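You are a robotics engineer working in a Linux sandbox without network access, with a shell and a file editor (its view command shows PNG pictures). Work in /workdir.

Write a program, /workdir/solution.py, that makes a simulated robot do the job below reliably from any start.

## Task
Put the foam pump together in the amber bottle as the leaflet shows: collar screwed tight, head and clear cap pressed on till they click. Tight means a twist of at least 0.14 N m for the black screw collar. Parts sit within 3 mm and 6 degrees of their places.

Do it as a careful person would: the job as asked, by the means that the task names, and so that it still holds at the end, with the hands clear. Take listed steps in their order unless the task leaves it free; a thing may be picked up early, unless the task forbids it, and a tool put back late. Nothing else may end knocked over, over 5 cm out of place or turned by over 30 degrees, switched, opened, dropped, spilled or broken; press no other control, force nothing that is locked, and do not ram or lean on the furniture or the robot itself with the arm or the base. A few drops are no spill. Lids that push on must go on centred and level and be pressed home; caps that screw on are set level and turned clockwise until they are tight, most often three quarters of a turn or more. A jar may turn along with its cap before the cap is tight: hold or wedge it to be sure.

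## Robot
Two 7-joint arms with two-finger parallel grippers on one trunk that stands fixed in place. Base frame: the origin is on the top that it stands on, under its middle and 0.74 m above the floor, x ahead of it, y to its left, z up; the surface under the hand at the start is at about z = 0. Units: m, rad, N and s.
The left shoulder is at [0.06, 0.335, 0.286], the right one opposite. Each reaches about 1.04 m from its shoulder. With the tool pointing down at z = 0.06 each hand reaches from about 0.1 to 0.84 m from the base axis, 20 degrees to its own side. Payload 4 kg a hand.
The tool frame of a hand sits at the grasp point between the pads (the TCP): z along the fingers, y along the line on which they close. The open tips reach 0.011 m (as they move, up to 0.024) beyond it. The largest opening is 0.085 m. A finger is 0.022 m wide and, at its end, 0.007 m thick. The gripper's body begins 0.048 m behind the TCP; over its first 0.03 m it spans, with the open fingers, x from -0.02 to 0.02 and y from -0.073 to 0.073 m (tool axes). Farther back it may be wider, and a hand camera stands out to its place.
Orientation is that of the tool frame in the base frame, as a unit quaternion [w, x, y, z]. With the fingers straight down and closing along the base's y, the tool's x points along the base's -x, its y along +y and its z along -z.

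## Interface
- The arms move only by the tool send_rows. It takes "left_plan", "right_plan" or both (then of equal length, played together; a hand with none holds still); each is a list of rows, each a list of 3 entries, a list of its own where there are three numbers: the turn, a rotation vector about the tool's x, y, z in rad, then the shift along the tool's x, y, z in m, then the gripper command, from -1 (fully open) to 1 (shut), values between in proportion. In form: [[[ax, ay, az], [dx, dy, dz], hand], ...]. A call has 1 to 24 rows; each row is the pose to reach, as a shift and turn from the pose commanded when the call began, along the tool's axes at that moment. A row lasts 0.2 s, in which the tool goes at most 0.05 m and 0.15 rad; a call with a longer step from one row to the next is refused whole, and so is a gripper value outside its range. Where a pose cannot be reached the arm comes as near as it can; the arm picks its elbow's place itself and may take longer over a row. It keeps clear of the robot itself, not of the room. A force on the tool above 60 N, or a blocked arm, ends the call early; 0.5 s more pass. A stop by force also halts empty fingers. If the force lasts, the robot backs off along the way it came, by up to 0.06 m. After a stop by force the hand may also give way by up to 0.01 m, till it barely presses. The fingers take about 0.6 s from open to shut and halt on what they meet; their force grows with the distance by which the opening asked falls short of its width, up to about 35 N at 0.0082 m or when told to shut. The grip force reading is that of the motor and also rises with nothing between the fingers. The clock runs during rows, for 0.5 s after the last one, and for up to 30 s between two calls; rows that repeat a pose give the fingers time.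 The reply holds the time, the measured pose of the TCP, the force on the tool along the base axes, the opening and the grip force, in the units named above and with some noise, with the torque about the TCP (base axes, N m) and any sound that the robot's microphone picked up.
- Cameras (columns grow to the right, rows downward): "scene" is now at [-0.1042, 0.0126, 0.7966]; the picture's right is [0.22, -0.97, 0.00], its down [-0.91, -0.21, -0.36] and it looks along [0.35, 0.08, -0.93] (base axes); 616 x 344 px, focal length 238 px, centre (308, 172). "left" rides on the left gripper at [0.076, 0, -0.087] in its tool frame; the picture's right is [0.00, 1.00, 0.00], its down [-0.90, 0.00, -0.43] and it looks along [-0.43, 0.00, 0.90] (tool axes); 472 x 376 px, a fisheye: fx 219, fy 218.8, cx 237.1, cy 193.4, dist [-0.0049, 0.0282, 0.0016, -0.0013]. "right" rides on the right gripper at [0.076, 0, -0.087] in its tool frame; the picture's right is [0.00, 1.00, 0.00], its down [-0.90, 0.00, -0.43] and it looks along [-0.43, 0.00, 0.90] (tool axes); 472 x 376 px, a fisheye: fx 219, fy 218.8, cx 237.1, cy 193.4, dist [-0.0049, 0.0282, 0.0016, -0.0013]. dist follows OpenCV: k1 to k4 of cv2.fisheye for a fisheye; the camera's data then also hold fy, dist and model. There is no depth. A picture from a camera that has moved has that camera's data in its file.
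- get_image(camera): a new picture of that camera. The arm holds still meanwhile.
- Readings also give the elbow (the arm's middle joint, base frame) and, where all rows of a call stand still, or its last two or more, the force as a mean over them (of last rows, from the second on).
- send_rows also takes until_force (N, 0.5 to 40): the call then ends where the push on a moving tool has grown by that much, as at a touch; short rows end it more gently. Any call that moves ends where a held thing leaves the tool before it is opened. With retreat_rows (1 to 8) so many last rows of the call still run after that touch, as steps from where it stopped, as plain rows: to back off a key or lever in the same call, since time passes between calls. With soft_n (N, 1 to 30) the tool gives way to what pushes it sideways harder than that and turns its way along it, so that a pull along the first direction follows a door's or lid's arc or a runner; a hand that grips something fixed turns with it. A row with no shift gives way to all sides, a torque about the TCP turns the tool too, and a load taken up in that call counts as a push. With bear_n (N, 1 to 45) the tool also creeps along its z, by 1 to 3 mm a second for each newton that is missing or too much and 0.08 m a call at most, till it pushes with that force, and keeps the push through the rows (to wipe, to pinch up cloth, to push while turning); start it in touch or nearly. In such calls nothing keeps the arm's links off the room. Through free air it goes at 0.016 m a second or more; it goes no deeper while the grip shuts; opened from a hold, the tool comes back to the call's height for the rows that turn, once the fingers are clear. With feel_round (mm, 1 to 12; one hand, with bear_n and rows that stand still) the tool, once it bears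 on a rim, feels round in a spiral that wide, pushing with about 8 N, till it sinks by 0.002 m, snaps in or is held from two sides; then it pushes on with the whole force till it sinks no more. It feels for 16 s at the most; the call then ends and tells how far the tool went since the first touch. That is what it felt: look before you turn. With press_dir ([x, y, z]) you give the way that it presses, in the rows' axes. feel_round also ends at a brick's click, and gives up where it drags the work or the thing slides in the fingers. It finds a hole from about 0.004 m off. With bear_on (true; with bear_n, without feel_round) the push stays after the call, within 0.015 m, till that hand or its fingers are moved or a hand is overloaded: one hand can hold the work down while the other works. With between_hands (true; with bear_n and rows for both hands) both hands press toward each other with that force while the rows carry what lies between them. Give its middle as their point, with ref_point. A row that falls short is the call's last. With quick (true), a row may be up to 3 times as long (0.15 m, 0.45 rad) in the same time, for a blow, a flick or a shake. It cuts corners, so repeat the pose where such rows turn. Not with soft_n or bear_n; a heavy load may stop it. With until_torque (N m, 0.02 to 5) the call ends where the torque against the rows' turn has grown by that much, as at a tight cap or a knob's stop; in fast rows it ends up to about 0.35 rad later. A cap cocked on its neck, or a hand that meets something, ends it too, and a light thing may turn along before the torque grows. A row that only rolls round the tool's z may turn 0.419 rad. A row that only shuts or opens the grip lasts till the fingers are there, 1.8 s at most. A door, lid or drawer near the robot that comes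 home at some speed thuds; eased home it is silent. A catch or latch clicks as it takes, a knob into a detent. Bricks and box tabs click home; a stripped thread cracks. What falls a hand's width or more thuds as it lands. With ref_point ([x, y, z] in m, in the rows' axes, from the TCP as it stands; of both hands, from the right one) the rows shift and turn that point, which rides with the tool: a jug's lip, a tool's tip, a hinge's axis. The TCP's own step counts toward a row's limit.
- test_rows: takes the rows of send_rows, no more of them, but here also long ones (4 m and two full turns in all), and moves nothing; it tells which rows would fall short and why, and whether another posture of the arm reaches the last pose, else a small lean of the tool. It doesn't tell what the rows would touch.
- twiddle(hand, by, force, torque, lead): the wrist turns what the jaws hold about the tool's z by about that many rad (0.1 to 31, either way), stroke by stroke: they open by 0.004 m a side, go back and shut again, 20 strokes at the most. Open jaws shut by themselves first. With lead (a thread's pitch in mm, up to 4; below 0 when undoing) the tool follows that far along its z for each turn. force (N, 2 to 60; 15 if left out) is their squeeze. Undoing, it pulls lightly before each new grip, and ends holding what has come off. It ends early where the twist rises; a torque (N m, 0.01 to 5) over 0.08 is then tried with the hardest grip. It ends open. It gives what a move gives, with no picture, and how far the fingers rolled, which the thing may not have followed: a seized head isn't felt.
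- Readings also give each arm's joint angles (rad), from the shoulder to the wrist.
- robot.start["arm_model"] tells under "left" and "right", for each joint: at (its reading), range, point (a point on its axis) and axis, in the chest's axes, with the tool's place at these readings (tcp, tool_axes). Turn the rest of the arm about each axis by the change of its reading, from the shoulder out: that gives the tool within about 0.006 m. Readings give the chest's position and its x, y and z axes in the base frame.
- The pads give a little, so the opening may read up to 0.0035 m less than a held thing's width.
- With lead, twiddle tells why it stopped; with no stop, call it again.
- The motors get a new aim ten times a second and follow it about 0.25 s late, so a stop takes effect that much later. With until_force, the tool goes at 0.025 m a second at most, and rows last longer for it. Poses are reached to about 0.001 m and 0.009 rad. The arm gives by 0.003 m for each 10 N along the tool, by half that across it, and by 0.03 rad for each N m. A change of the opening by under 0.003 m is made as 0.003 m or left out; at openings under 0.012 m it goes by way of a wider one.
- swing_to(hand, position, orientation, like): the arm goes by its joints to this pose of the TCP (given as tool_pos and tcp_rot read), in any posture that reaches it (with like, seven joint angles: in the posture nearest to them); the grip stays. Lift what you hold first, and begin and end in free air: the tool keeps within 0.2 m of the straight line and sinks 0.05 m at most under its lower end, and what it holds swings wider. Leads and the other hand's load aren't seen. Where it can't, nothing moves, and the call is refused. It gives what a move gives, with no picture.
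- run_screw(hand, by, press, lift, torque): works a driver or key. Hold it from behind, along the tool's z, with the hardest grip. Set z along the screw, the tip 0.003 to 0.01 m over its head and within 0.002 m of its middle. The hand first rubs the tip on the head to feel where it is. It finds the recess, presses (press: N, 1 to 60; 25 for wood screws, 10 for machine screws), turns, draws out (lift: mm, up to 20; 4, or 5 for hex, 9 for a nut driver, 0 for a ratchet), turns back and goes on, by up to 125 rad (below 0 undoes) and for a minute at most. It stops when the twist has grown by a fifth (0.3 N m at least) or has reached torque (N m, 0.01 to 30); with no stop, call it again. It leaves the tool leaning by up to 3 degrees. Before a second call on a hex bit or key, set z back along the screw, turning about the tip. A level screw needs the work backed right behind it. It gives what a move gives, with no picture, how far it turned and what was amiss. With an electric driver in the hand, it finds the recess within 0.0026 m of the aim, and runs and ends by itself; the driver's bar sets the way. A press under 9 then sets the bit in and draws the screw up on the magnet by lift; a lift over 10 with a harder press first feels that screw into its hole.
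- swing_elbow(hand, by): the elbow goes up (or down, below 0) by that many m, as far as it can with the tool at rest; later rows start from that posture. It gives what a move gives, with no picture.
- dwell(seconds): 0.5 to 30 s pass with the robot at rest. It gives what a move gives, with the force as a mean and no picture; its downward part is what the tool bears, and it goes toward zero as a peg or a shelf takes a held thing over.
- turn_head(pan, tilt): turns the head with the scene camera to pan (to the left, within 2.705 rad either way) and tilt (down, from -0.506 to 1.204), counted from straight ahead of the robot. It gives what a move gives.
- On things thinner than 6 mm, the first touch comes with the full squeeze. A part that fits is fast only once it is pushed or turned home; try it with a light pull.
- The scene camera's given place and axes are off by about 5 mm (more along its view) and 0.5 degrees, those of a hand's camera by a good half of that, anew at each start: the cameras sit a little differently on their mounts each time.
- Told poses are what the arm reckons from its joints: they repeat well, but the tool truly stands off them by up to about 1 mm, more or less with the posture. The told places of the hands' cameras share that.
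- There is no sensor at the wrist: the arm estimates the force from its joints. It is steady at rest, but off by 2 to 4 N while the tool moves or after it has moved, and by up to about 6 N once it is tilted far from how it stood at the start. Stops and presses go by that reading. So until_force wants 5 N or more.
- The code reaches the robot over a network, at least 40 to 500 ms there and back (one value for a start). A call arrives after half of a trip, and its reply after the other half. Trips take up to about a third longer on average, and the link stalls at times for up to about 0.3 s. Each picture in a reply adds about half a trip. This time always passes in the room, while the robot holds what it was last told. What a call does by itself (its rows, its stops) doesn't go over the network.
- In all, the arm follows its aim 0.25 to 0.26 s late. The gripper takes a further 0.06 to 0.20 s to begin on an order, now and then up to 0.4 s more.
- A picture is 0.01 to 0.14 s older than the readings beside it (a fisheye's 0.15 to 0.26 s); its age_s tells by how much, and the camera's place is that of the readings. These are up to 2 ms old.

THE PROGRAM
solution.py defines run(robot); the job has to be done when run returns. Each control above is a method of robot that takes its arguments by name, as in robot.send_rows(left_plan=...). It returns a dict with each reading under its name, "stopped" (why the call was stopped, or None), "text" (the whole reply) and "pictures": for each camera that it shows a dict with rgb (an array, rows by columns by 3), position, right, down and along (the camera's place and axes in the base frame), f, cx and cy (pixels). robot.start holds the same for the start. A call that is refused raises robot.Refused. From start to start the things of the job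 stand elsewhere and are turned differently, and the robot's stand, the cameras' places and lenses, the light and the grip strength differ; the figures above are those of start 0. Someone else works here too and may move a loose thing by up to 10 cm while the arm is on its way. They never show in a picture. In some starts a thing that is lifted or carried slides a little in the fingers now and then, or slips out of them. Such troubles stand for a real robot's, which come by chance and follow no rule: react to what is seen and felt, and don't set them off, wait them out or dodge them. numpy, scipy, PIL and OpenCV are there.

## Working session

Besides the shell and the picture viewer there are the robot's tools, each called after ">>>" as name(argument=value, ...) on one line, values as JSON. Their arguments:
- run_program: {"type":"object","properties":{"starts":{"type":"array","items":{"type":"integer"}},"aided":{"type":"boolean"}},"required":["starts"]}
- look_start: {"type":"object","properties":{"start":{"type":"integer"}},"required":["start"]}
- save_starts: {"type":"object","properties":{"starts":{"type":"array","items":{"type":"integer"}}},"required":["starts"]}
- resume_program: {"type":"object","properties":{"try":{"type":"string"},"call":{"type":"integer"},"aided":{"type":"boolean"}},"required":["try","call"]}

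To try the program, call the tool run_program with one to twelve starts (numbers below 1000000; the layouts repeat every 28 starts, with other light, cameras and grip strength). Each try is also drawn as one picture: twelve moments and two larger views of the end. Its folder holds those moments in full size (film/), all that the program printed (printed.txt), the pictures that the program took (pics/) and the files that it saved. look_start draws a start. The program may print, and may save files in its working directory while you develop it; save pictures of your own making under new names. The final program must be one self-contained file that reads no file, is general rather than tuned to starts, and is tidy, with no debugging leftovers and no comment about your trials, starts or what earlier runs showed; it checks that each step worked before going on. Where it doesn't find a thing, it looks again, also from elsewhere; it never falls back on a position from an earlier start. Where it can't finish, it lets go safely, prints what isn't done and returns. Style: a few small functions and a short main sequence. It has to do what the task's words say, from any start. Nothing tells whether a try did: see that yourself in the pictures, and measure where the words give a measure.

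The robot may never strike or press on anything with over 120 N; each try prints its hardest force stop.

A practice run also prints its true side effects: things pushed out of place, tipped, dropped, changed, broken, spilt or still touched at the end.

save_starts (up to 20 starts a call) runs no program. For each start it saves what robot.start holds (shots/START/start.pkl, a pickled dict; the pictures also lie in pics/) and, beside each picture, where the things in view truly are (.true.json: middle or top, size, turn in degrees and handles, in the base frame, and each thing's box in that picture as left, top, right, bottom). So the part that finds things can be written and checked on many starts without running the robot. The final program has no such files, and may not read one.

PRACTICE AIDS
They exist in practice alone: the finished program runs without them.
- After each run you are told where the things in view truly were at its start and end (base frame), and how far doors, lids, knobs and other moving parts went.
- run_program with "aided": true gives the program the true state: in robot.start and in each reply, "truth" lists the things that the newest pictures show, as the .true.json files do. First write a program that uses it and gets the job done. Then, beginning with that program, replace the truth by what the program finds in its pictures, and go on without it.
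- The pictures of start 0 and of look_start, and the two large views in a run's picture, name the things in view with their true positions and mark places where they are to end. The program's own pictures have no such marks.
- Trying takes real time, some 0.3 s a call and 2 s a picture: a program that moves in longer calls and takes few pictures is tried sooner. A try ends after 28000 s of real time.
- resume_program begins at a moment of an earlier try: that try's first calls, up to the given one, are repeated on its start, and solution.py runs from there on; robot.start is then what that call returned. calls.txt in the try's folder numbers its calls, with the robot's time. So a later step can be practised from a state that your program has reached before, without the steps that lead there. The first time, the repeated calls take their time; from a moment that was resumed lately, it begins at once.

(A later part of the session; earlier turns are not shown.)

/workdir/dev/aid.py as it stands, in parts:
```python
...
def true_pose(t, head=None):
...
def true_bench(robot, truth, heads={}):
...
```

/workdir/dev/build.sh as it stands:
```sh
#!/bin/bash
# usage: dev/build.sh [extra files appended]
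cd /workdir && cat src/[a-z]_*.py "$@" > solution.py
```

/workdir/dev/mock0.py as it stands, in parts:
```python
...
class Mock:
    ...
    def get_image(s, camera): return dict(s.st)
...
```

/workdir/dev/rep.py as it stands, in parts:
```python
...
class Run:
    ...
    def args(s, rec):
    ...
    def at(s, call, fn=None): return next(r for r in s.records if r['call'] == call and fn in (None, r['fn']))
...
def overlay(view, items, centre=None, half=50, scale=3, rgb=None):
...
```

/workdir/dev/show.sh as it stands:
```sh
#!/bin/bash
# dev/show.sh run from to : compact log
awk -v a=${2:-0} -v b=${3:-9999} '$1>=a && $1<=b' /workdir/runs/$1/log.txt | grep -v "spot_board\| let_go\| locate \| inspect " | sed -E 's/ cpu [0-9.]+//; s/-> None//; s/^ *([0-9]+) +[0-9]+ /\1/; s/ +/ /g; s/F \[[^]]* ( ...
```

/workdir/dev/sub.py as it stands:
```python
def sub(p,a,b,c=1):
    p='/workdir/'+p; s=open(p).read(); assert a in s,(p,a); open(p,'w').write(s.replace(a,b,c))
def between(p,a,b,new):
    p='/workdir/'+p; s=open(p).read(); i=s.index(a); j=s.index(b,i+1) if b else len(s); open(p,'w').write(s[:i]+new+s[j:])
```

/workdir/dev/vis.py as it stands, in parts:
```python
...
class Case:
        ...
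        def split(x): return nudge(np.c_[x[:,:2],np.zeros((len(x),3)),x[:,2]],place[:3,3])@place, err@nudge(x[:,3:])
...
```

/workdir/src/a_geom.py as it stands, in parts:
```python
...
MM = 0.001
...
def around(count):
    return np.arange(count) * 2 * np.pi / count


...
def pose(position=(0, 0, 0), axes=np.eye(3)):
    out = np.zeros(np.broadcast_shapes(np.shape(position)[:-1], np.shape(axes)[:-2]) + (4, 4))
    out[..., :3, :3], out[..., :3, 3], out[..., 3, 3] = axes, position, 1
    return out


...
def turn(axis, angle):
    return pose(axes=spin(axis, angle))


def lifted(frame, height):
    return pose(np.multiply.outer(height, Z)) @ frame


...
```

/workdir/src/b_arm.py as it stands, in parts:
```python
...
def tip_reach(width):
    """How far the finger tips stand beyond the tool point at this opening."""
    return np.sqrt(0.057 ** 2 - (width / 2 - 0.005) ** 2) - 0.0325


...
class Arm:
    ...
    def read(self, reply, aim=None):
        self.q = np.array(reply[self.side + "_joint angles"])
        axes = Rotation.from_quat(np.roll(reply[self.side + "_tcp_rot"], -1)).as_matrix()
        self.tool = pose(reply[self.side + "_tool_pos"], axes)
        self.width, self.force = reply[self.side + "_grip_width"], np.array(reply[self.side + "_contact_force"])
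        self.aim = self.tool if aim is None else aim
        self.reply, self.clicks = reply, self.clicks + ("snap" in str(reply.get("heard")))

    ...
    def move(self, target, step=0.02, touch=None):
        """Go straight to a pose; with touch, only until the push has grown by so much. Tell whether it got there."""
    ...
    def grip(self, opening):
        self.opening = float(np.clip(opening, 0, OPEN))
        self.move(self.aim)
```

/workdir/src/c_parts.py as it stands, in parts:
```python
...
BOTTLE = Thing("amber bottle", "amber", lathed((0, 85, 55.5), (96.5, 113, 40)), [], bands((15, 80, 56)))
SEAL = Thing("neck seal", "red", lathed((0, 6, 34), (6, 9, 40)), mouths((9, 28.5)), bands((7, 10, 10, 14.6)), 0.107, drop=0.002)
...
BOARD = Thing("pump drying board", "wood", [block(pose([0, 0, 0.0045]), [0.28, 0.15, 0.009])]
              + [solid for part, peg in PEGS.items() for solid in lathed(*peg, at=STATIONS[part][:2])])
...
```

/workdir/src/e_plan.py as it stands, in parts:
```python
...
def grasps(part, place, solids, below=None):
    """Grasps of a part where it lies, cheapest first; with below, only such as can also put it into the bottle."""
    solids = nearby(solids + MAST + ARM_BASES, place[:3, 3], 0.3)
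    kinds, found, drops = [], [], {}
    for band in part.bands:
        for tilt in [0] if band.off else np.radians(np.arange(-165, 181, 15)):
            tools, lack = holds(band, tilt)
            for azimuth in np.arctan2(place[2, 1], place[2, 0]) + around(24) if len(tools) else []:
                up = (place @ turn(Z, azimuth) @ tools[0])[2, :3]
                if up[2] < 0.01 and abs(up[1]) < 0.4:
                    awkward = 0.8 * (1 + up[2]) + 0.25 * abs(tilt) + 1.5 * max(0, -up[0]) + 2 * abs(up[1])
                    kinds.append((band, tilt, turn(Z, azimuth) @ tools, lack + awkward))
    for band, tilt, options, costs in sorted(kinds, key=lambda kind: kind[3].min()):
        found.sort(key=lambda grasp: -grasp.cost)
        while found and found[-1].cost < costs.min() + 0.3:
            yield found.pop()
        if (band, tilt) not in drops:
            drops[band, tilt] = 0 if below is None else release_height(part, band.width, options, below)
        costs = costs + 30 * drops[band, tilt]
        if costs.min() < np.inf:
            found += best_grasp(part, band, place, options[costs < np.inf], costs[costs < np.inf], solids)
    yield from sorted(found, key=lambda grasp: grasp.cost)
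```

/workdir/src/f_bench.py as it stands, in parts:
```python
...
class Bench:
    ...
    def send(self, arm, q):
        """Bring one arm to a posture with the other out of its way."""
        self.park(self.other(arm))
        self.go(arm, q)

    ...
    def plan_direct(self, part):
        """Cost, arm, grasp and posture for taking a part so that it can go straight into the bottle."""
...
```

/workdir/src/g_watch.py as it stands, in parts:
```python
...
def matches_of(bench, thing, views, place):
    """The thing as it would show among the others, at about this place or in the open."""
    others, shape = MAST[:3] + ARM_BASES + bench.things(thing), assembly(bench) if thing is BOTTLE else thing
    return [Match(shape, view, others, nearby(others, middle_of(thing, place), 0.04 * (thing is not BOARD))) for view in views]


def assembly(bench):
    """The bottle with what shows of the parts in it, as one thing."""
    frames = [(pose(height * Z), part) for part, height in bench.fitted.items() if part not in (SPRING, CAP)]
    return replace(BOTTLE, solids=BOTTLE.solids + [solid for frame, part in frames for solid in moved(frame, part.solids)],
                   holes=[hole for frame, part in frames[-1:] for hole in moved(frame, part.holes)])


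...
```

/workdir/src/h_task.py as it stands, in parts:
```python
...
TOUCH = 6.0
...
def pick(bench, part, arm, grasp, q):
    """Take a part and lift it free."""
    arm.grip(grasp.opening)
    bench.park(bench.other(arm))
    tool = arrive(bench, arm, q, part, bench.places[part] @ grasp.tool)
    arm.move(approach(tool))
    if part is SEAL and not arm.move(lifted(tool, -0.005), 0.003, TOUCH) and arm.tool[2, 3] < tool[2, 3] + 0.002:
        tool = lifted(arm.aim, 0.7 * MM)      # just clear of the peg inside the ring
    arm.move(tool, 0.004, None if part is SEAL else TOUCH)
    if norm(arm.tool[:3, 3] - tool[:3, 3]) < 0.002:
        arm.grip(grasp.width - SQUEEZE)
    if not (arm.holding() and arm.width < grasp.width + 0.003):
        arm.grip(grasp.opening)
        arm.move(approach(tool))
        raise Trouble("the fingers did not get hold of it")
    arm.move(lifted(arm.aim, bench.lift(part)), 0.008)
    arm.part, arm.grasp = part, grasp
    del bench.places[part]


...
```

```bash
cd /workdir && ls runs | tail -12 && dev/show.sh 049_start24 0 140 170 | head -90
```

```text
044_start19
044_start24
045_start19
045_start24
046_start19
046_start24
047_start19
047_start24
048_start19
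048_start24
049_start19
049_start24
6scan_room q0.74/2039 q0.70/3123 q0.28/1500 q0.20/362 [10.9 -2.3 -0.5] tilt 0/0 [10.5 0.1]
6survey 
21 spot bottle -> True q0.27/1136 [0.3 -0.4 -0.5] tilt 0/0
21 spot seal -> True q0.43/1018 [-0.1 0.8 -0.5] tilt 0/0
21 spot gauze -> True q0.29/184 [-0.1 0.7 -12.0] tilt 0/0
21 spot collar -> True q0.24/2441 [-0.2 0.2 -0.5] tilt 0/0
21 spot piston -> True q0.36/841 [0.2 0.4 0.0] tilt 0/0
21 spot barrel -> True q0.17/1662 [-0.6 -0.8 0.0] tilt 0/0
21 spot head -> True q0.13/530 [0.3 0.9 -2.1] tilt 90/90
21 spot cap -> True q0.21/1048 [0.1 -0.2 -0.5] tilt 0/0
21 spot spring -> True q0.31/314 [0.2 1.0 0.0] tilt 0/0
21add seal 
25 spot seal -> True q0.52/570 [-0.1 0.2 -0.5] tilt 0/0
25 pick seal right g2.9 tilt -0 vert 0 h 17 op 5
26 grip right [20.0] -> [20.0] gf 0.1 Fz 4.2
29 confirm seal q0.54/218 [0.1 0.3 -0.5] tilt 0/0
31 move right touch 6.0 False at [115.8 29.5 50.1] short [-0.2 0.1 2.4] Fz 2.1 w [20.0]
33 grip right [7.0] -> [8.8] gf 10.0 Fz 0.6
34 put right 
37 check_hold right q0.31/320 [0.6 -1.8 -2.0] tilt 2/0
37 confirm bottle q0.34/414 [0.3 -0.1 -0.5] tilt 0/0
40 move right touch 6.0 False at [212.3 174.6 142.1] short [-0.1 0.7 5.3] Fz 3.6 w [8.8]
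43 move right touch 6.0 False at [213.4 174.1 141.3] short [-0.3 0.2 4.5] Fz 4.1 w [8.8]
46 move right touch 6.0 False at [212.7 174.8 141.9] short [-0.3 -0.2 5.1] Fz 1.4 w [8.8]
49 move right touch 6.0 False at [211.8 175.2 142.1] short [0.1 0.2 5.3] Fz 4.2 w [8.8]
52 move right touch 6.0 False at [211.1 173.9 141.4] short [0.0 0.0 4.6] Fz 2.1 w [8.8]
55 move right touch 6.0 False at [212.0 173.0 139.6] short [0.3 0.2 2.8] Fz 3.8 w [8.8]
56 TRUTH moved bottle [0.199, 0.166, 0.057] -> [0.196, 0.165, 0.058] tilt 3
56 TRUTH moved seal [0.198, 0.167, 0.115] -> [0.193, 0.164, 0.116] tilt 5
56 grip right [20.0] -> [20.4] gf 0.0 Fz 3.7
57 TRUTH moved bottle [0.196, 0.165, 0.058] -> [0.199, 0.166, 0.057] tilt 0
57 TRUTH moved seal [0.193, 0.164, 0.116] -> [0.193, 0.162, 0.161] tilt 5
58 TRUTH moved seal [0.193, 0.162, 0.161] -> [0.157, 0.115, 0.15] tilt 25
60 TRUTH moved seal [0.157, 0.115, 0.149] -> [0.24, 0.097, 0.128] tilt 38
61 confirm bottle q0.16/1490 [0.4 -0.2 -0.5] tilt 0/0
61 spot_fitted seal -> q0.12/641 [-39.9 68.8 -18.6] tilt 5/38 true [0.24, 0.097, 0.128]
61add barrel 
62 TRUTH moved seal [0.24, 0.097, 0.128] -> [0.274, -0.209, 0.084] tilt 37
64 TRUTH moved seal [0.274, -0.209, 0.084] -> [0.249, -0.171, 0.108] tilt 35
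65 spot barrel -> True q0.26/1151 [0.7 0.9 0.0] tilt 0/0
65 pick barrel left g1.0 tilt -0 vert 0 h110 op 9
66 grip left [57.0] -> [57.2] gf 0.0 Fz 0.
67 TRUTH moved seal [0.249, -0.171, 0.107] -> [0.252, -0.483, 0.161] tilt 49
68 TRUTH moved seal [0.252, -0.483, 0.161] -> [-0.035, -0.57, 0.228] tilt 63
72 confirm barrel q0.35/465 [0.0 -0.3 0.0] tilt 0/0
74 move left touch 6.0 True at [192.2 -195.3 135.4] short [0.2 -0.0 -0.2] Fz 1.7 w [57.2]
75 grip left [36.0] -> [38.8] gf 16.0 Fz 0.6
76 put left 
78 check_hold left q0.24/661 [0.8 0.3 -1.0] tilt 1/0
78 confirm bottle q0.26/482 [-0.4 0.9 -0.5] tilt 0/0
81 move left touch 6.0 True at [198.4 166.5 137.0] short [0.0 -0.0 -0.6] Fz 0.3 w [38.8]
82 TRUTH moved barrel [0.198, 0.167, 0.074] -> [0.198, 0.167, 0.066] tilt 0
82 grip left [57.0] -> [56.8] gf 0.1 Fz 0.4
87 confirm bottle q0.12/1895 [0.7 -0.2 -0.5] tilt 0/0
87 spot_fitted barrel -> q0.31/525 [-1.9 -0.0 -1.9] tilt 2/0 true [0.198, 0.167, 0.066]
87add spring 
91 spot spring -> True q0.36/124 [-0.2 0.8 0.0] tilt 0/0
91 pick spring left g1.0 tilt -0 vert 0 h 52 op 9
92 grip left [28.0] -> [28.0] gf 0.0 Fz -1.4
94 confirm spring q0.35/74 [-0.9 1.9 0.0] tilt 0/0
96 move left touch 6.0 True at [111.0 -52.4 75.6] short [-0.1 0.7 0.1] Fz 2.1 w [28.0]
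97 grip left [7.0] -> [9.2] gf 28.1 Fz 2.2
98 put left 
101 confirm bottle q0.29/761 [-0.8 0.4 -0.5] tilt 0/0
104 move left touch 6.0 True at [198.0 166.2 151.6] short [-0.2 -0.2 0.1] Fz 1.5 w [9.2]
105 TRUTH moved spring [0.201, 0.167, 0.111] -> [0.2, 0.166, 0.089] tilt 1
105 grip left [28.0] -> [28.4] gf 0.2 Fz 1.7
111 confirm bottle q0.28/1805 [1.5 0.4 -0.5] tilt 0/0
111 spot_fitted spring -> q0.16/5 [5.5 -5.1 9.0] tilt 20/0 true [0.2, 0.167, 0.089]
111add piston 
115 spot piston -> True q0.41/476 [0.6 -0.4 0.0] tilt 0/0
115 pick piston right g0.1 tilt -0 vert 0 h 38 op 9
116 TRUTH moved seal [-0.035, -0.569, 0.228] -> [-0.038, -0.573, 0.231] tilt 63
116 grip right [31.5] -> [31.2] gf 0.1 Fz 2.5
119 TRUTH moved seal [-0.038, -0.573, 0.231] -> [0.323, -0.455, 0.122] tilt 35
120 TRUTH moved seal [0.323, -0.455, 0.122] -> [0.195, -0.009, 0.088] tilt 3
121 confirm piston q0.47/266 [-0.3 1.1 0.0] tilt 0/0
123 TRUTH moved seal [0.194, -0.008, 0.088] -> [0.195, -0.007, 0.038] tilt 3
123 move right touch 6.0 True at [171.8 6.3 61.5] short [0.1 0.2 0.0] Fz 1.9 w [31.2]
124 grip right [10.5] -> [22.0] gf 42.7 Fz 2.7
125 TRUTH moved seal [0.191, -0.005, 0.037] -> [0.195, -0.008, 0.037] tilt 2
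125 grip right [31.5] -> [32.0] gf 0.0 Fz 1.8
126 TRUTH moved seal [0.195, -0.008, 0.037] -> [0.195, -0.008, 0.087] tilt 2
126 TROUBLE the fingers did not get hold of it
126 recover 
127 TRUTH moved seal [0.195, -0.008, 0.087] -> [0.099, 0.167, 0.197] tilt 25
128 TRUTH moved seal [0.099, 0.167, 0.197] -> [0.271, 0.142, 0.158] tilt 25
130 TRUTH moved seal [0.271, 0.142, 0.158] -> [0.166, 0.141, 0.156] tilt 21
131 TRUTH moved seal [0.166, 0.141, 0.156] -> [0.1, 0.101, 0.146] tilt 11
132 TRUTH moved seal [0.1, 0.101, 0.146] -> [0.114, 0.172, 0.143] tilt 28
```

```bash
cd /workdir && for r in 045_start24 046_start24 047_start24 048_start24 047_start19 048_start19 049_start19; do echo == $r; awk '/add seal/{f=1} /add barrel/{f=0} f' runs/$r/log.txt | grep -v "spot_board\| locate \| inspect \|confirm\| spot " | sed -E 's/ cpu [0-9.]+//; s/-> None//; s/^ *([0-9]+) +[0-9]+ /\1/; s/ +/ /g; s/F \[[^]]* ([-0-9.]+) ?\]/Fz \1/' | cut -c1-130 | head -16; done
```

```text
== 045_start24
21add seal 
25 recover 
34 pick seal right g3.0 tilt -0 vert 4 h 16 op 5
35 grip right [20.0] -> [20.0] Fz 3.8
39 move right touch 6.0 True at [114.2 28.8 53.7] short [-0.4 -0.5 -0.0] Fz 4.4 w [20.0]
40 grip right [6.0] -> [6.0] Fz 4.6
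41 grip right [20.0] -> [20.0] Fz 4.2
42 TROUBLE the fingers did not get hold of it
42 recover 
50 recover 
60 pick seal right g3.0 tilt -0 vert 3 h 16 op 5
61 grip right [20.0] -> [20.0] Fz 2.6
65 move right touch 6.0 True at [112.2 28.5 52.1] short [-0.3 0.1 -0.4] Fz 2.2 w [20.0]
66 grip right [6.0] -> [6.0] Fz 5.5
67 grip right [20.0] -> [20.0] Fz 2.1
68 TROUBLE the fingers did not get hold of it
== 046_start24
21add seal 
25 recover 
33 recover 
41 recover 
49 recover 
62 recover 
74 recover 
82 recover 
91 TROUBLE gave up on the neck seal
91withdraw 
94END
== 047_start24
21add seal 
25 pick seal right g2.9 tilt -0 vert 0 h 17 op 5
26 grip right [20.0] -> [20.0] Fz 2.4
30 move right touch 6.0 False at [116.0 29.4 50.0] short [0.0 0.3 0.3] Fz 2.6 w [20.0]
31 grip right [20.0] -> [20.0] Fz 2.4
32 TROUBLE the fingers did not get hold of it
32 recover 
41 pick seal right g2.9 tilt -0 vert 0 h 17 op 5
42 grip right [20.0] -> [20.0] Fz 3.4
46 move right touch 6.0 True at [116.1 29.1 50.0] short [-0.3 -0.1 0.3] Fz 3.2 w [20.0]
47 grip right [6.0] -> [8.8] Fz 3.8
48 put right 
51 check_hold right q0.31/321 [0.7 -0.6 0.3] tilt 1/1
54 move right touch 6.0 True at [213.2 170.7 136.9] short [0.4 -0.4 2.7] Fz 7.5 w [8.8]
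54 let_go right 
55 TRUTH moved seal [0.199, 0.166, 0.112] -> [0.194, 0.164, 0.113] tilt 2
== 048_start24
21add seal 
25 pick seal right g2.9 tilt -0 vert 0 h 17 op 5
26 grip right [20.0] -> [20.0] gf 0.0 Fz 3.
31 move right touch 6.0 True at [116.4 29.4 50.1] short [0.3 0.1 -0.1] Fz 3.4 w [20.0]
32 grip right [8.5] -> [9.2] gf 4.4 Fz 2.9
33 put right 
36 check_hold right q0.30/314 [1.1 -1.2 0.1] tilt 2/0
39 move right touch 6.0 False at [212.7 172.3 136.5] short [0.0 -0.4 2.3] Fz 4.8 w [9.2]
39 let_go right 
40 grip right [20.0] -> [20.0] gf 0.0 Fz 4.1
45 seated seal -> True q0.28/995 q0.50/640 [0.9 -0.8 -0.3] tilt 1/0 true z [0.199, 0.166, 0.112]
== 047_start19
19add seal 
26 pick seal right g2.9 tilt -0 vert 0 h 17 op 5
27 grip right [20.0] -> [19.6] Fz -0.2
34 move right touch 6.0 True at [117.1 28.7 49.8] short [-0.1 -0.3 0.1] Fz 0.7 w [19.6]
35 grip right [6.0] -> [9.2] Fz -0.7
36 put right 
39 check_hold right q0.27/304 [1.1 0.2 -0.8] tilt 1/2
42 move right touch 6.0 True at [211.1 158.4 136.3] short [0.2 0.4 2.3] Fz 4.7 w [8.9]
42 let_go right 
43 grip right [20.0] -> [19.9] Fz 0.1
48 seated seal -> True q0.37/949 q0.63/682 [1.7 0.1 -1.1] tilt 1/0 true z [0.197, 0.152, 0.112]
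== 048_start19
19add seal 
26 pick seal right g2.9 tilt -0 vert 0 h 17 op 5
27 grip right [20.0] -> [19.6] gf 0.1 Fz -0.5
34 move right touch 6.0 True at [116.4 29.1 49.9] short [-0.9 0.0 -0.3] Fz -0.7 w [19.6]
35 grip right [8.5] -> [9.6] gf 0.0 Fz -0.8
36 grip right [20.0] -> [20.4] gf 0.0 Fz -0.5
37 TROUBLE the fingers did not get hold of it
37 recover 
46 pick seal right g2.9 tilt -0 vert 0 h 17 op 5
47 grip right [20.0] -> [20.4] gf 0.0 Fz 0.7
51 move right touch 6.0 True at [117.7 28.3 50.0] short [0.1 0.3 -0.2] Fz -0.2 w [20.4]
52 grip right [8.5] -> [9.2] gf 1.3 Fz -0.1
53 TRUTH moved seal [0.114, 0.014, 0.026] -> [0.112, 0.009, 0.026] tilt 0
53 TRUTH moved barrel [0.192, -0.195, 0.072] -> [0.193, -0.199, 0.072] tilt 0
53 TRUTH moved spring [0.112, -0.055, 0.035] -> [0.112, -0.06, 0.035] tilt 0
53 TRUTH moved gauze [0.112, -0.125, 0.031] -> [0.113, -0.13, 0.031] tilt 0
== 049_start19
19add seal 
23 pick seal right g2.7 tilt -0 vert 0 h 17 op 5
24 grip right [20.0] -> [19.6] gf 0.0 Fz 3.1
28 move right touch 6.0 True at [117.1 29.6 49.8] short [0.1 0.3 1.0] Fz 2.2 w [19.6]
30 grip right [7.0] -> [7.6] gf 0.1 Fz -0.4
31 grip right [20.0] -> [20.4] gf 0.1 Fz -0.5
32 TROUBLE the fingers did not get hold of it
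32 recover 
45 pick seal right g2.9 tilt -0 vert 0 h 17 op 5
46 grip right [20.0] -> [20.4] gf 0.0 Fz -0.3
53 move right touch 6.0 False at [117.5 29.1 49.6] short [0.4 -0.1 1.9] Fz 1.2 w [20.4]
55 grip right [7.0] -> [9.2] gf 36.1 Fz 0.1
56 put right 
59 check_hold right q0.34/296 [1.2 -1.2 -2.9] tilt 4/1
62 move right touch 6.0 False at [211.0 158.8 140.5] short [-0.1 -0.1 3.8] Fz 0.3 w [9.2]
63 TRUTH moved seal [0.196, 0.153, 0.116] -> [0.197, 0.152, 0.112] tilt 0
```

```bash
cd /workdir && ls runs/049_start24/pics | head -30 | tr '\n' ' '; sed -n 34,38p runs/049_start24/calls.txt | cut -c1-200
```

```text
000_left.json 000_left.png 000_right.json 000_right.png 000_scene.json 000_scene.png 002_scene.json 002_scene.png 004_scene.json 004_scene.png 006_scene.json 006_scene.png 013_right.json 013_right.png 016_right.json 016_right.png 019_right.json 019_right.png 021_right.json 021_right.png 023_right.json 023_right.png 026_right.json 026_right.png 029_right.json 029_right.png 031_right.json 031_right.png 036_right.json 036_right.png 34 118.4 s send_rows
35 121.3 s swing_to
36 123.5 s swing_to
37 123.5 s get_image
38 124.6 s send_rows
```

```bash
cd /workdir && ls runs/049_start24/pics/*.png | head -24 | xargs -n1 basename | tr '\n' ' '; cat > /tmp/v.py <<'E'
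import cv2,sys,numpy as np,glob
fs=sys.argv[2:]
ims=[]
l,t,r,b=map(int,sys.argv[1].split(','))
for f in fs:
    im=cv2.imread(f)[t:b,l:r]; s=330/(r-l); im=cv2.resize(im,None,fx=s,fy=s,interpolation=cv2.INTER_CUBIC); cv2.putText(im,f.split('/')[-1][:9],(3,13),0,.45,(0,255,255),1); ims.append(im)
ims+=[0*ims[0]]*(-len(ims)%3)
cv2.imwrite('/tmp/m.png',np.vstack([np.hstack(ims[k:k+3]) for k in range(0,len(ims),3)]))
E
P=runs/049_start24/pics; python3 /tmp/v.py 167,170,307,300 $(ls $P/*right.png | sed -n 9,14p)
```

```text
000_left.png 000_right.png 000_scene.png 002_scene.png 004_scene.png 006_scene.png 013_right.png 016_right.png 019_right.png 021_right.png 023_right.png 026_right.png 029_right.png 031_right.png 036_right.png 047_right.png 072_right.png 075_right.png 077_right.png 079_right.png 088_left.png 095_left.png 104_left.png 106_left.png 
```

View /tmp/m.png

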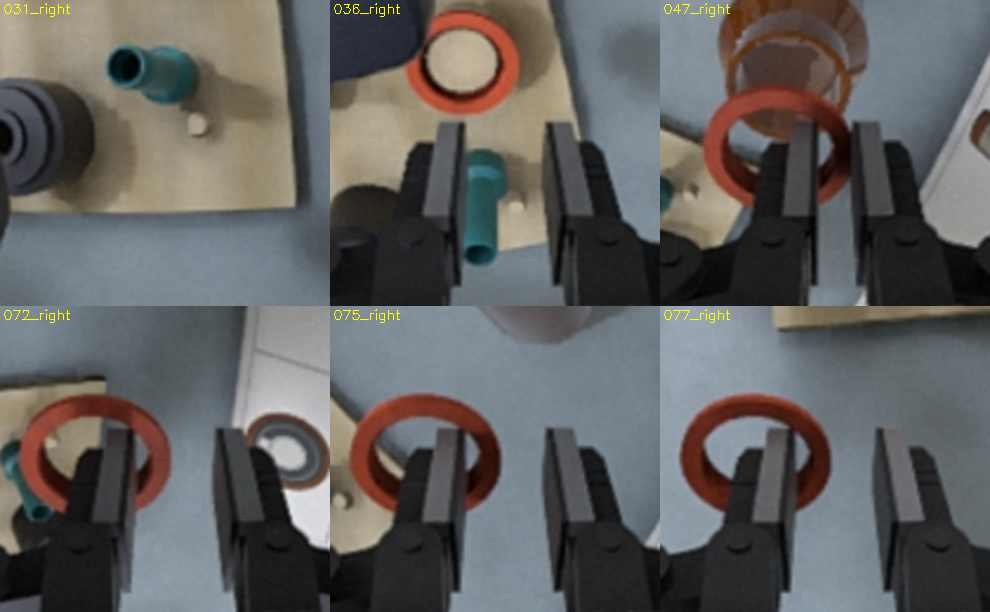

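```bash
cd /workdir && cat > dev/exp13.py <<'E'

def run(robot):
    np.set_printoptions(precision=2, suppress=True, linewidth=200)
    out = open('log.txt', 'w')
    def P(*a): print(*a, file=out, flush=True)
    bench = true_bench(robot, robot.start['truth'])
    plan = bench.plan_direct(SEAL); _, arm, grasp, q = plan
    arm.grip(0.02); bench.send(arm, q)
    rep = robot.get_image(camera=arm.side)
    def seal(rep=None):
        t = next(t for t in (rep or arm.reply)['truth'] if t['name'] == SEAL.name); return t
    t = seal(rep); P(t, 'board', np.degrees(np.arctan2(*bench.places[BOARD][1::-1, 0])))
    az0 = np.arctan2(grasp.tool[1, 1], grasp.tool[0, 1])
    z0 = None
    for cmd in (0.007, 0.0085, 0.002):
      for da in np.radians(np.arange(0, 31, 5 if cmd == .007 else 7.5)):
        place = true_pose(t); place[2, 3] = 0.021
        base = pose(place[:3, 3]) @ pose(axes=bench.places[SEAL][:3, :3]) @ turn(Z, da) @ grasp.tool
        arm.move(lifted(base, 0.008))
        ok = arm.move(lifted(base, -0.008), 0.003, 6)
        zt = arm.tool[2, 3]
        arm.move(pose([0, 0, arm.aim[2, 3] + 0.0007 - base[2, 3]]) @ base)
        zg = arm.tool[2, 3]
        arm.grip(cmd); w, gf = arm.width, arm.reply[arm.side + '_grasp_force']
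        arm.move(lifted(arm.aim, 0.004)); t1 = seal(); w1 = arm.width
        arm.grip(0.0125); robot.dwell(seconds=1); arm.move(arm.aim); t2 = seal()
        arm.grip(0.02); t3 = seal()
        arm.move(lifted(arm.aim, 0.012)); t = seal()
        ang = (np.degrees(np.arctan2(arm.tool[1, 1], arm.tool[0, 1])) - t1['yaw']) % 30
        P('cmd %.1f ang %4.1f touch %s %.1f grip z %.1f w %.1f/%.1f gf %4.1f' % (cmd * 1000, ang, ok, zt * 1000, zg * 1000, w * 1000, w1 * 1000, gf), 'z', [round(x['centre'][2] * 1000) for x in (t1, t2, t3, t)], 'tilt', [x['tilt'] for x in (t1, t2, t3, t)], 'yaw', t['yaw'])
        if t['centre'][2] > 0.028 or t['tilt'] > 3: P('stuck'); return
E
dev/build.sh dev/aid.py dev/exp13.py
```

```text
(no output)
```

>>> run_program(starts=[24,19,4], aided=true)

```text
start 24: the program ran to its end; ended at 27 s after 17 calls; force stops 0; side effects: fp seal is still touched; picture: runs/050_start24/film.png
truly, at the start (base frame, m): amber bottle middle [0.199, 0.166, 0.057], turned -102.0 degrees; neck seal middle [0.112, 0.015, 0.026], turned -90.0 degrees; pump barrel middle [0.192, -0.195, 0.072], turned -90.0 degrees; pump spring middle [0.112, -0.055, 0.035], turned -90.0 degrees; teal piston middle [0.172, 0.005, 0.035], turned -25.0 degrees; yellow gauze insert middle [0.112, -0.125, 0.031], turned -90.0 degrees; black screw collar middle [0.192, -0.055, 0.028], turned -90.0 degrees; white pump head middle [0.032, -0.241, 0.011], turned -141.0 degrees; clear dust cap middle [0.192, -0.125, 0.036], turned -90.0 degrees; leaflet middle [0.414, 0.129, 0.133], turned -81.0 degrees; pump drying board middle [0.152, -0.09, 0.047], turned -90.0 degrees
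truly, at the end (base frame, m): amber bottle middle [0.199, 0.166, 0.057], turned -102.0 degrees; neck seal middle [0.111, 0.008, 0.041], turned -89.0 degrees; pump barrel middle [0.193, -0.198, 0.072], turned -89.0 degrees; pump spring middle [0.112, -0.059, 0.035], turned -90.0 degrees; teal piston middle [0.171, 0.002, 0.035], turned -25.0 degrees; yellow gauze insert middle [0.112, -0.129, 0.031], turned -89.0 degrees; black screw collar middle [0.191, -0.058, 0.028], turned -89.0 degrees; white pump head middle [0.032, -0.241, 0.011], turned -141.0 degrees; clear dust cap middle [0.192, -0.128, 0.036], turned -89.0 degrees; pump drying board middle [0.152, -0.094, 0.047], turned -89.0 degrees; leaflet middle [0.414, 0.129, 0.133], turned -81.0 degrees

start 19: the program ran to its end; ended at 28 s after 16 calls; force stops 0; side effects: fp seal is still touched; picture: runs/050_start19/film.png
truly, at the start (base frame, m): amber bottle middle [0.197, 0.152, 0.057], turned -123.0 degrees; neck seal middle [0.112, 0.015, 0.026], turned -90.0 degrees; pump barrel middle [0.192, -0.195, 0.072], turned -90.0 degrees; pump spring middle [0.112, -0.055, 0.035], turned -90.0 degrees; teal piston middle [0.22, 0.098, 0.009], turned -4.0 degrees; yellow gauze insert middle [0.112, -0.125, 0.031], turned -90.0 degrees; black screw collar middle [0.192, -0.055, 0.028], turned -90.0 degrees; white pump head middle [0.057, -0.156, 0.011], turned -177.0 degrees; clear dust cap middle [0.192, -0.125, 0.036], turned -90.0 degrees; leaflet middle [0.435, 0.272, 0.133], turned -89.0 degrees
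truly, at the end (base frame, m): amber bottle middle [0.197, 0.152, 0.057], turned -123.0 degrees; neck seal middle [0.11, 0.009, 0.041], turned -92.0 degrees; pump barrel middle [0.192, -0.197, 0.072], turned -90.0 degrees; pump spring middle [0.111, -0.058, 0.035], turned -90.0 degrees; teal piston middle [0.22, 0.098, 0.009], turned -4.0 degrees; yellow gauze insert middle [0.112, -0.128, 0.031], turned -90.0 degrees; black screw collar middle [0.191, -0.057, 0.028], turned -90.0 degrees; white pump head middle [0.057, -0.156, 0.011], turned -177.0 degrees; clear dust cap middle [0.192, -0.127, 0.036], turned -90.0 degrees; pump drying board middle [0.151, -0.092, 0.047], turned -90.0 degrees; leaflet middle [0.435, 0.272, 0.133], turned -89.0 degrees

start 4: the program ran to its end; ended at 60 s after 45 calls; force stops 0; side effects: fp seal is still touched; picture: runs/050_start4/film.png
truly, at the start (base frame, m): amber bottle middle [0.176, -0.236, 0.057], turned -37.0 degrees; neck seal middle [0.196, -0.348, 0.026], turned -44.0 degrees; pump barrel middle [0.472, -0.42, 0.012], turned -11.0 degrees; pump spring middle [0.247, -0.396, 0.035], turned -44.0 degrees; teal piston middle [0.342, -0.469, 0.035], turned -26.0 degrees; yellow gauze insert middle [0.297, -0.444, 0.031], turned -44.0 degrees; black screw collar middle [0.302, -0.338, 0.028], turned -44.0 degrees; white pump head middle [0.385, -0.558, 0.015], turned -38.0 degrees; clear dust cap middle [0.353, -0.386, 0.036], turned -44.0 degrees; leaflet middle [0.205, 0.073, 0.133], turned -40.0 degrees; pump drying board middle [0.3, -0.391, 0.047], turned -44.0 degrees
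truly, at the end (base frame, m): amber bottle middle [0.176, -0.236, 0.057], turned -37.0 degrees; neck seal middle [0.196, -0.344, 0.042], turned -43.0 degrees; pump barrel middle [0.472, -0.42, 0.012], turned -11.0 degrees; pump spring middle [0.246, -0.394, 0.035], turned -44.0 degrees; teal piston middle [0.341, -0.468, 0.035], turned -26.0 degrees; yellow gauze insert middle [0.297, -0.443, 0.031], turned -44.0 degrees; black screw collar middle [0.302, -0.337, 0.028], turned -44.0 degrees; white pump head middle [0.385, -0.558, 0.015], turned -38.0 degrees; clear dust cap middle [0.352, -0.385, 0.036], turned -44.0 degrees; pump drying board middle [0.299, -0.39, 0.047], turned -44.0 degrees; leaflet middle [0.205, 0.073, 0.133], turned -40.0 degrees
```

```bash
cd /workdir && tail -n 30 runs/050_start*/log.txt | cut -c1-220
```

```text
==> runs/050_start19/log.txt <==
{'name': 'neck seal', 'centre': [0.112, 0.015, 0.026], 'size': [0.04, 0.04, 0.009], 'yaw': -90.0, 'tilt': 0, 'foot_top_z': [0.021, 0.03]} board -90.0
cmd 7.0 ang 16.9 touch False 49.8 grip z 51.0 w 9.2/9.2 gf  8.2 z [29, 29, 29, 41] tilt [0, 2, 4, 5] yaw -92.0
stuck

==> runs/050_start24/log.txt <==
{'name': 'neck seal', 'centre': [0.112, 0.015, 0.026], 'size': [0.04, 0.04, 0.009], 'yaw': -90.0, 'tilt': 0, 'foot_top_z': [0.021, 0.03]} board -90.0
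cmd 7.0 ang 13.8 touch False 49.9 grip z 51.0 w 8.8/8.8 gf  9.6 z [29, 30, 30, 42] tilt [0, 1, 1, 1] yaw -89.0
stuck

==> runs/050_start4/log.txt <==
{'name': 'neck seal', 'centre': [0.196, -0.348, 0.026], 'size': [0.04, 0.04, 0.009], 'yaw': -44.0, 'tilt': 0, 'foot_top_z': [0.021, 0.03]} board -44.0
cmd 7.0 ang 29.0 touch False 49.8 grip z 50.6 w 10.1/10.1 gf 23.4 z [29, 26, 26, 26] tilt [0, 0, 0, 0] yaw -40.0
cmd 7.0 ang  1.8 touch False 49.7 grip z 50.7 w 10.1/10.1 gf 12.6 z [29, 26, 26, 26] tilt [1, 0, 0, 0] yaw -42.0
cmd 7.0 ang  5.9 touch False 49.6 grip z 50.9 w 9.5/9.5 gf 11.4 z [30, 26, 26, 26] tilt [0, 0, 0, 0] yaw -43.0
cmd 7.0 ang 13.9 touch False 49.7 grip z 50.6 w 8.8/8.8 gf  9.2 z [30, 29, 30, 42] tilt [0, 0, 1, 1] yaw -43.0
stuck
```

```bash
cd /workdir
python3 - <<'E'
exec(open('dev/sub.py').read())
sub('src/e_plan.py', """            for azimuth in np.arctan2(place[2, 1], place[2, 0]) + around(24) if len(tools) else []:
""", """            azimuths = around(12) if band.off else np.arctan2(place[2, 1], place[2, 0]) + around(24)
            for azimuth in azimuths if len(tools) else []:
""")
sub('src/h_task.py', """    if part is SEAL and not arm.move(lifted(tool, -0.005), 0.003, TOUCH) and arm.tool[2, 3] < tool[2, 3] + 0.002:
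        tool = lifted(arm.aim, 0.7 * MM)      # just clear of the peg inside the ring
""", """    if part is SEAL and not arm.move(lifted(tool, -0.01), 0.003, TOUCH) and arm.tool[2, 3] < tool[2, 3] - MM:
        deeper = arm.aim[2, 3] + 0.7 * MM - tool[2, 3]      # just clear of what lies inside the ring
        tool, grasp.tool = lifted(tool, deeper), lifted(grasp.tool, deeper)
""")
E
dev/show.sh 049_start19 125 150 170 | head -40
cat > /tmp/t1.py <<'E'
exec(open('/workdir/dev/rep.py').read())
r = Run('049_start19'); rec = r.at(137, 'confirm'); b, th, views = r.args(rec)
v = views[0]; print(v.eye, b.places[BOTTLE][:3,3], rec['truth'][BOTTLE.name]['centre'])
A = assembly(b)
m = matches_of(b, BOTTLE, views, b.places[BOTTLE])[0]
im = overlay(v, [(A, b.places[BOTTLE])], None, scale=1.4)
d = cv2.resize(np.uint8(np.clip(m.depth, 0, .5) * 500), im.shape[1::-1])
cv2.imwrite('/tmp/m.png', np.hstack([im, cv2.cvtColor(d, cv2.COLOR_GRAY2BGR)]))
E
python3 /tmp/t1.py
```

```text
125 grip right [31.5] -> [31.2] gf 0.0 Fz -1.
127 confirm piston q0.35/240 [1.7 0.8 0.6] tilt 96/96
129 move right touch 6.0 True at [222.5 104.9 30.9] short [0.1 -0.4 -0.1] Fz -1.1 w [31.2]
130 grip right [10.5] -> [13.9] gf 17.2 Fz 0.
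131 put right 
134 refused swing_to it found no way there; nothing moved
137 check_hold right q0.26/227 [0.6 0.2 0.2] tilt 4/1
137 TROUBLE the amber bottle is no longer where it was
137 confirm bottle -> RAISED q-0.03/551 [0.8 0.4 -0.5] tilt 0/0
137 recover 
143 spot bottle -> True q0.31/1608 [0.9 0.3 -0.5] tilt 0/0
143 put right 
146 refused swing_to it found no way there; nothing moved
148 refused swing_to it found no way there; nothing moved
[0.288 0.062 0.235] [0.198 0.152 0.   ] [0.197, 0.152, 0.057]
```

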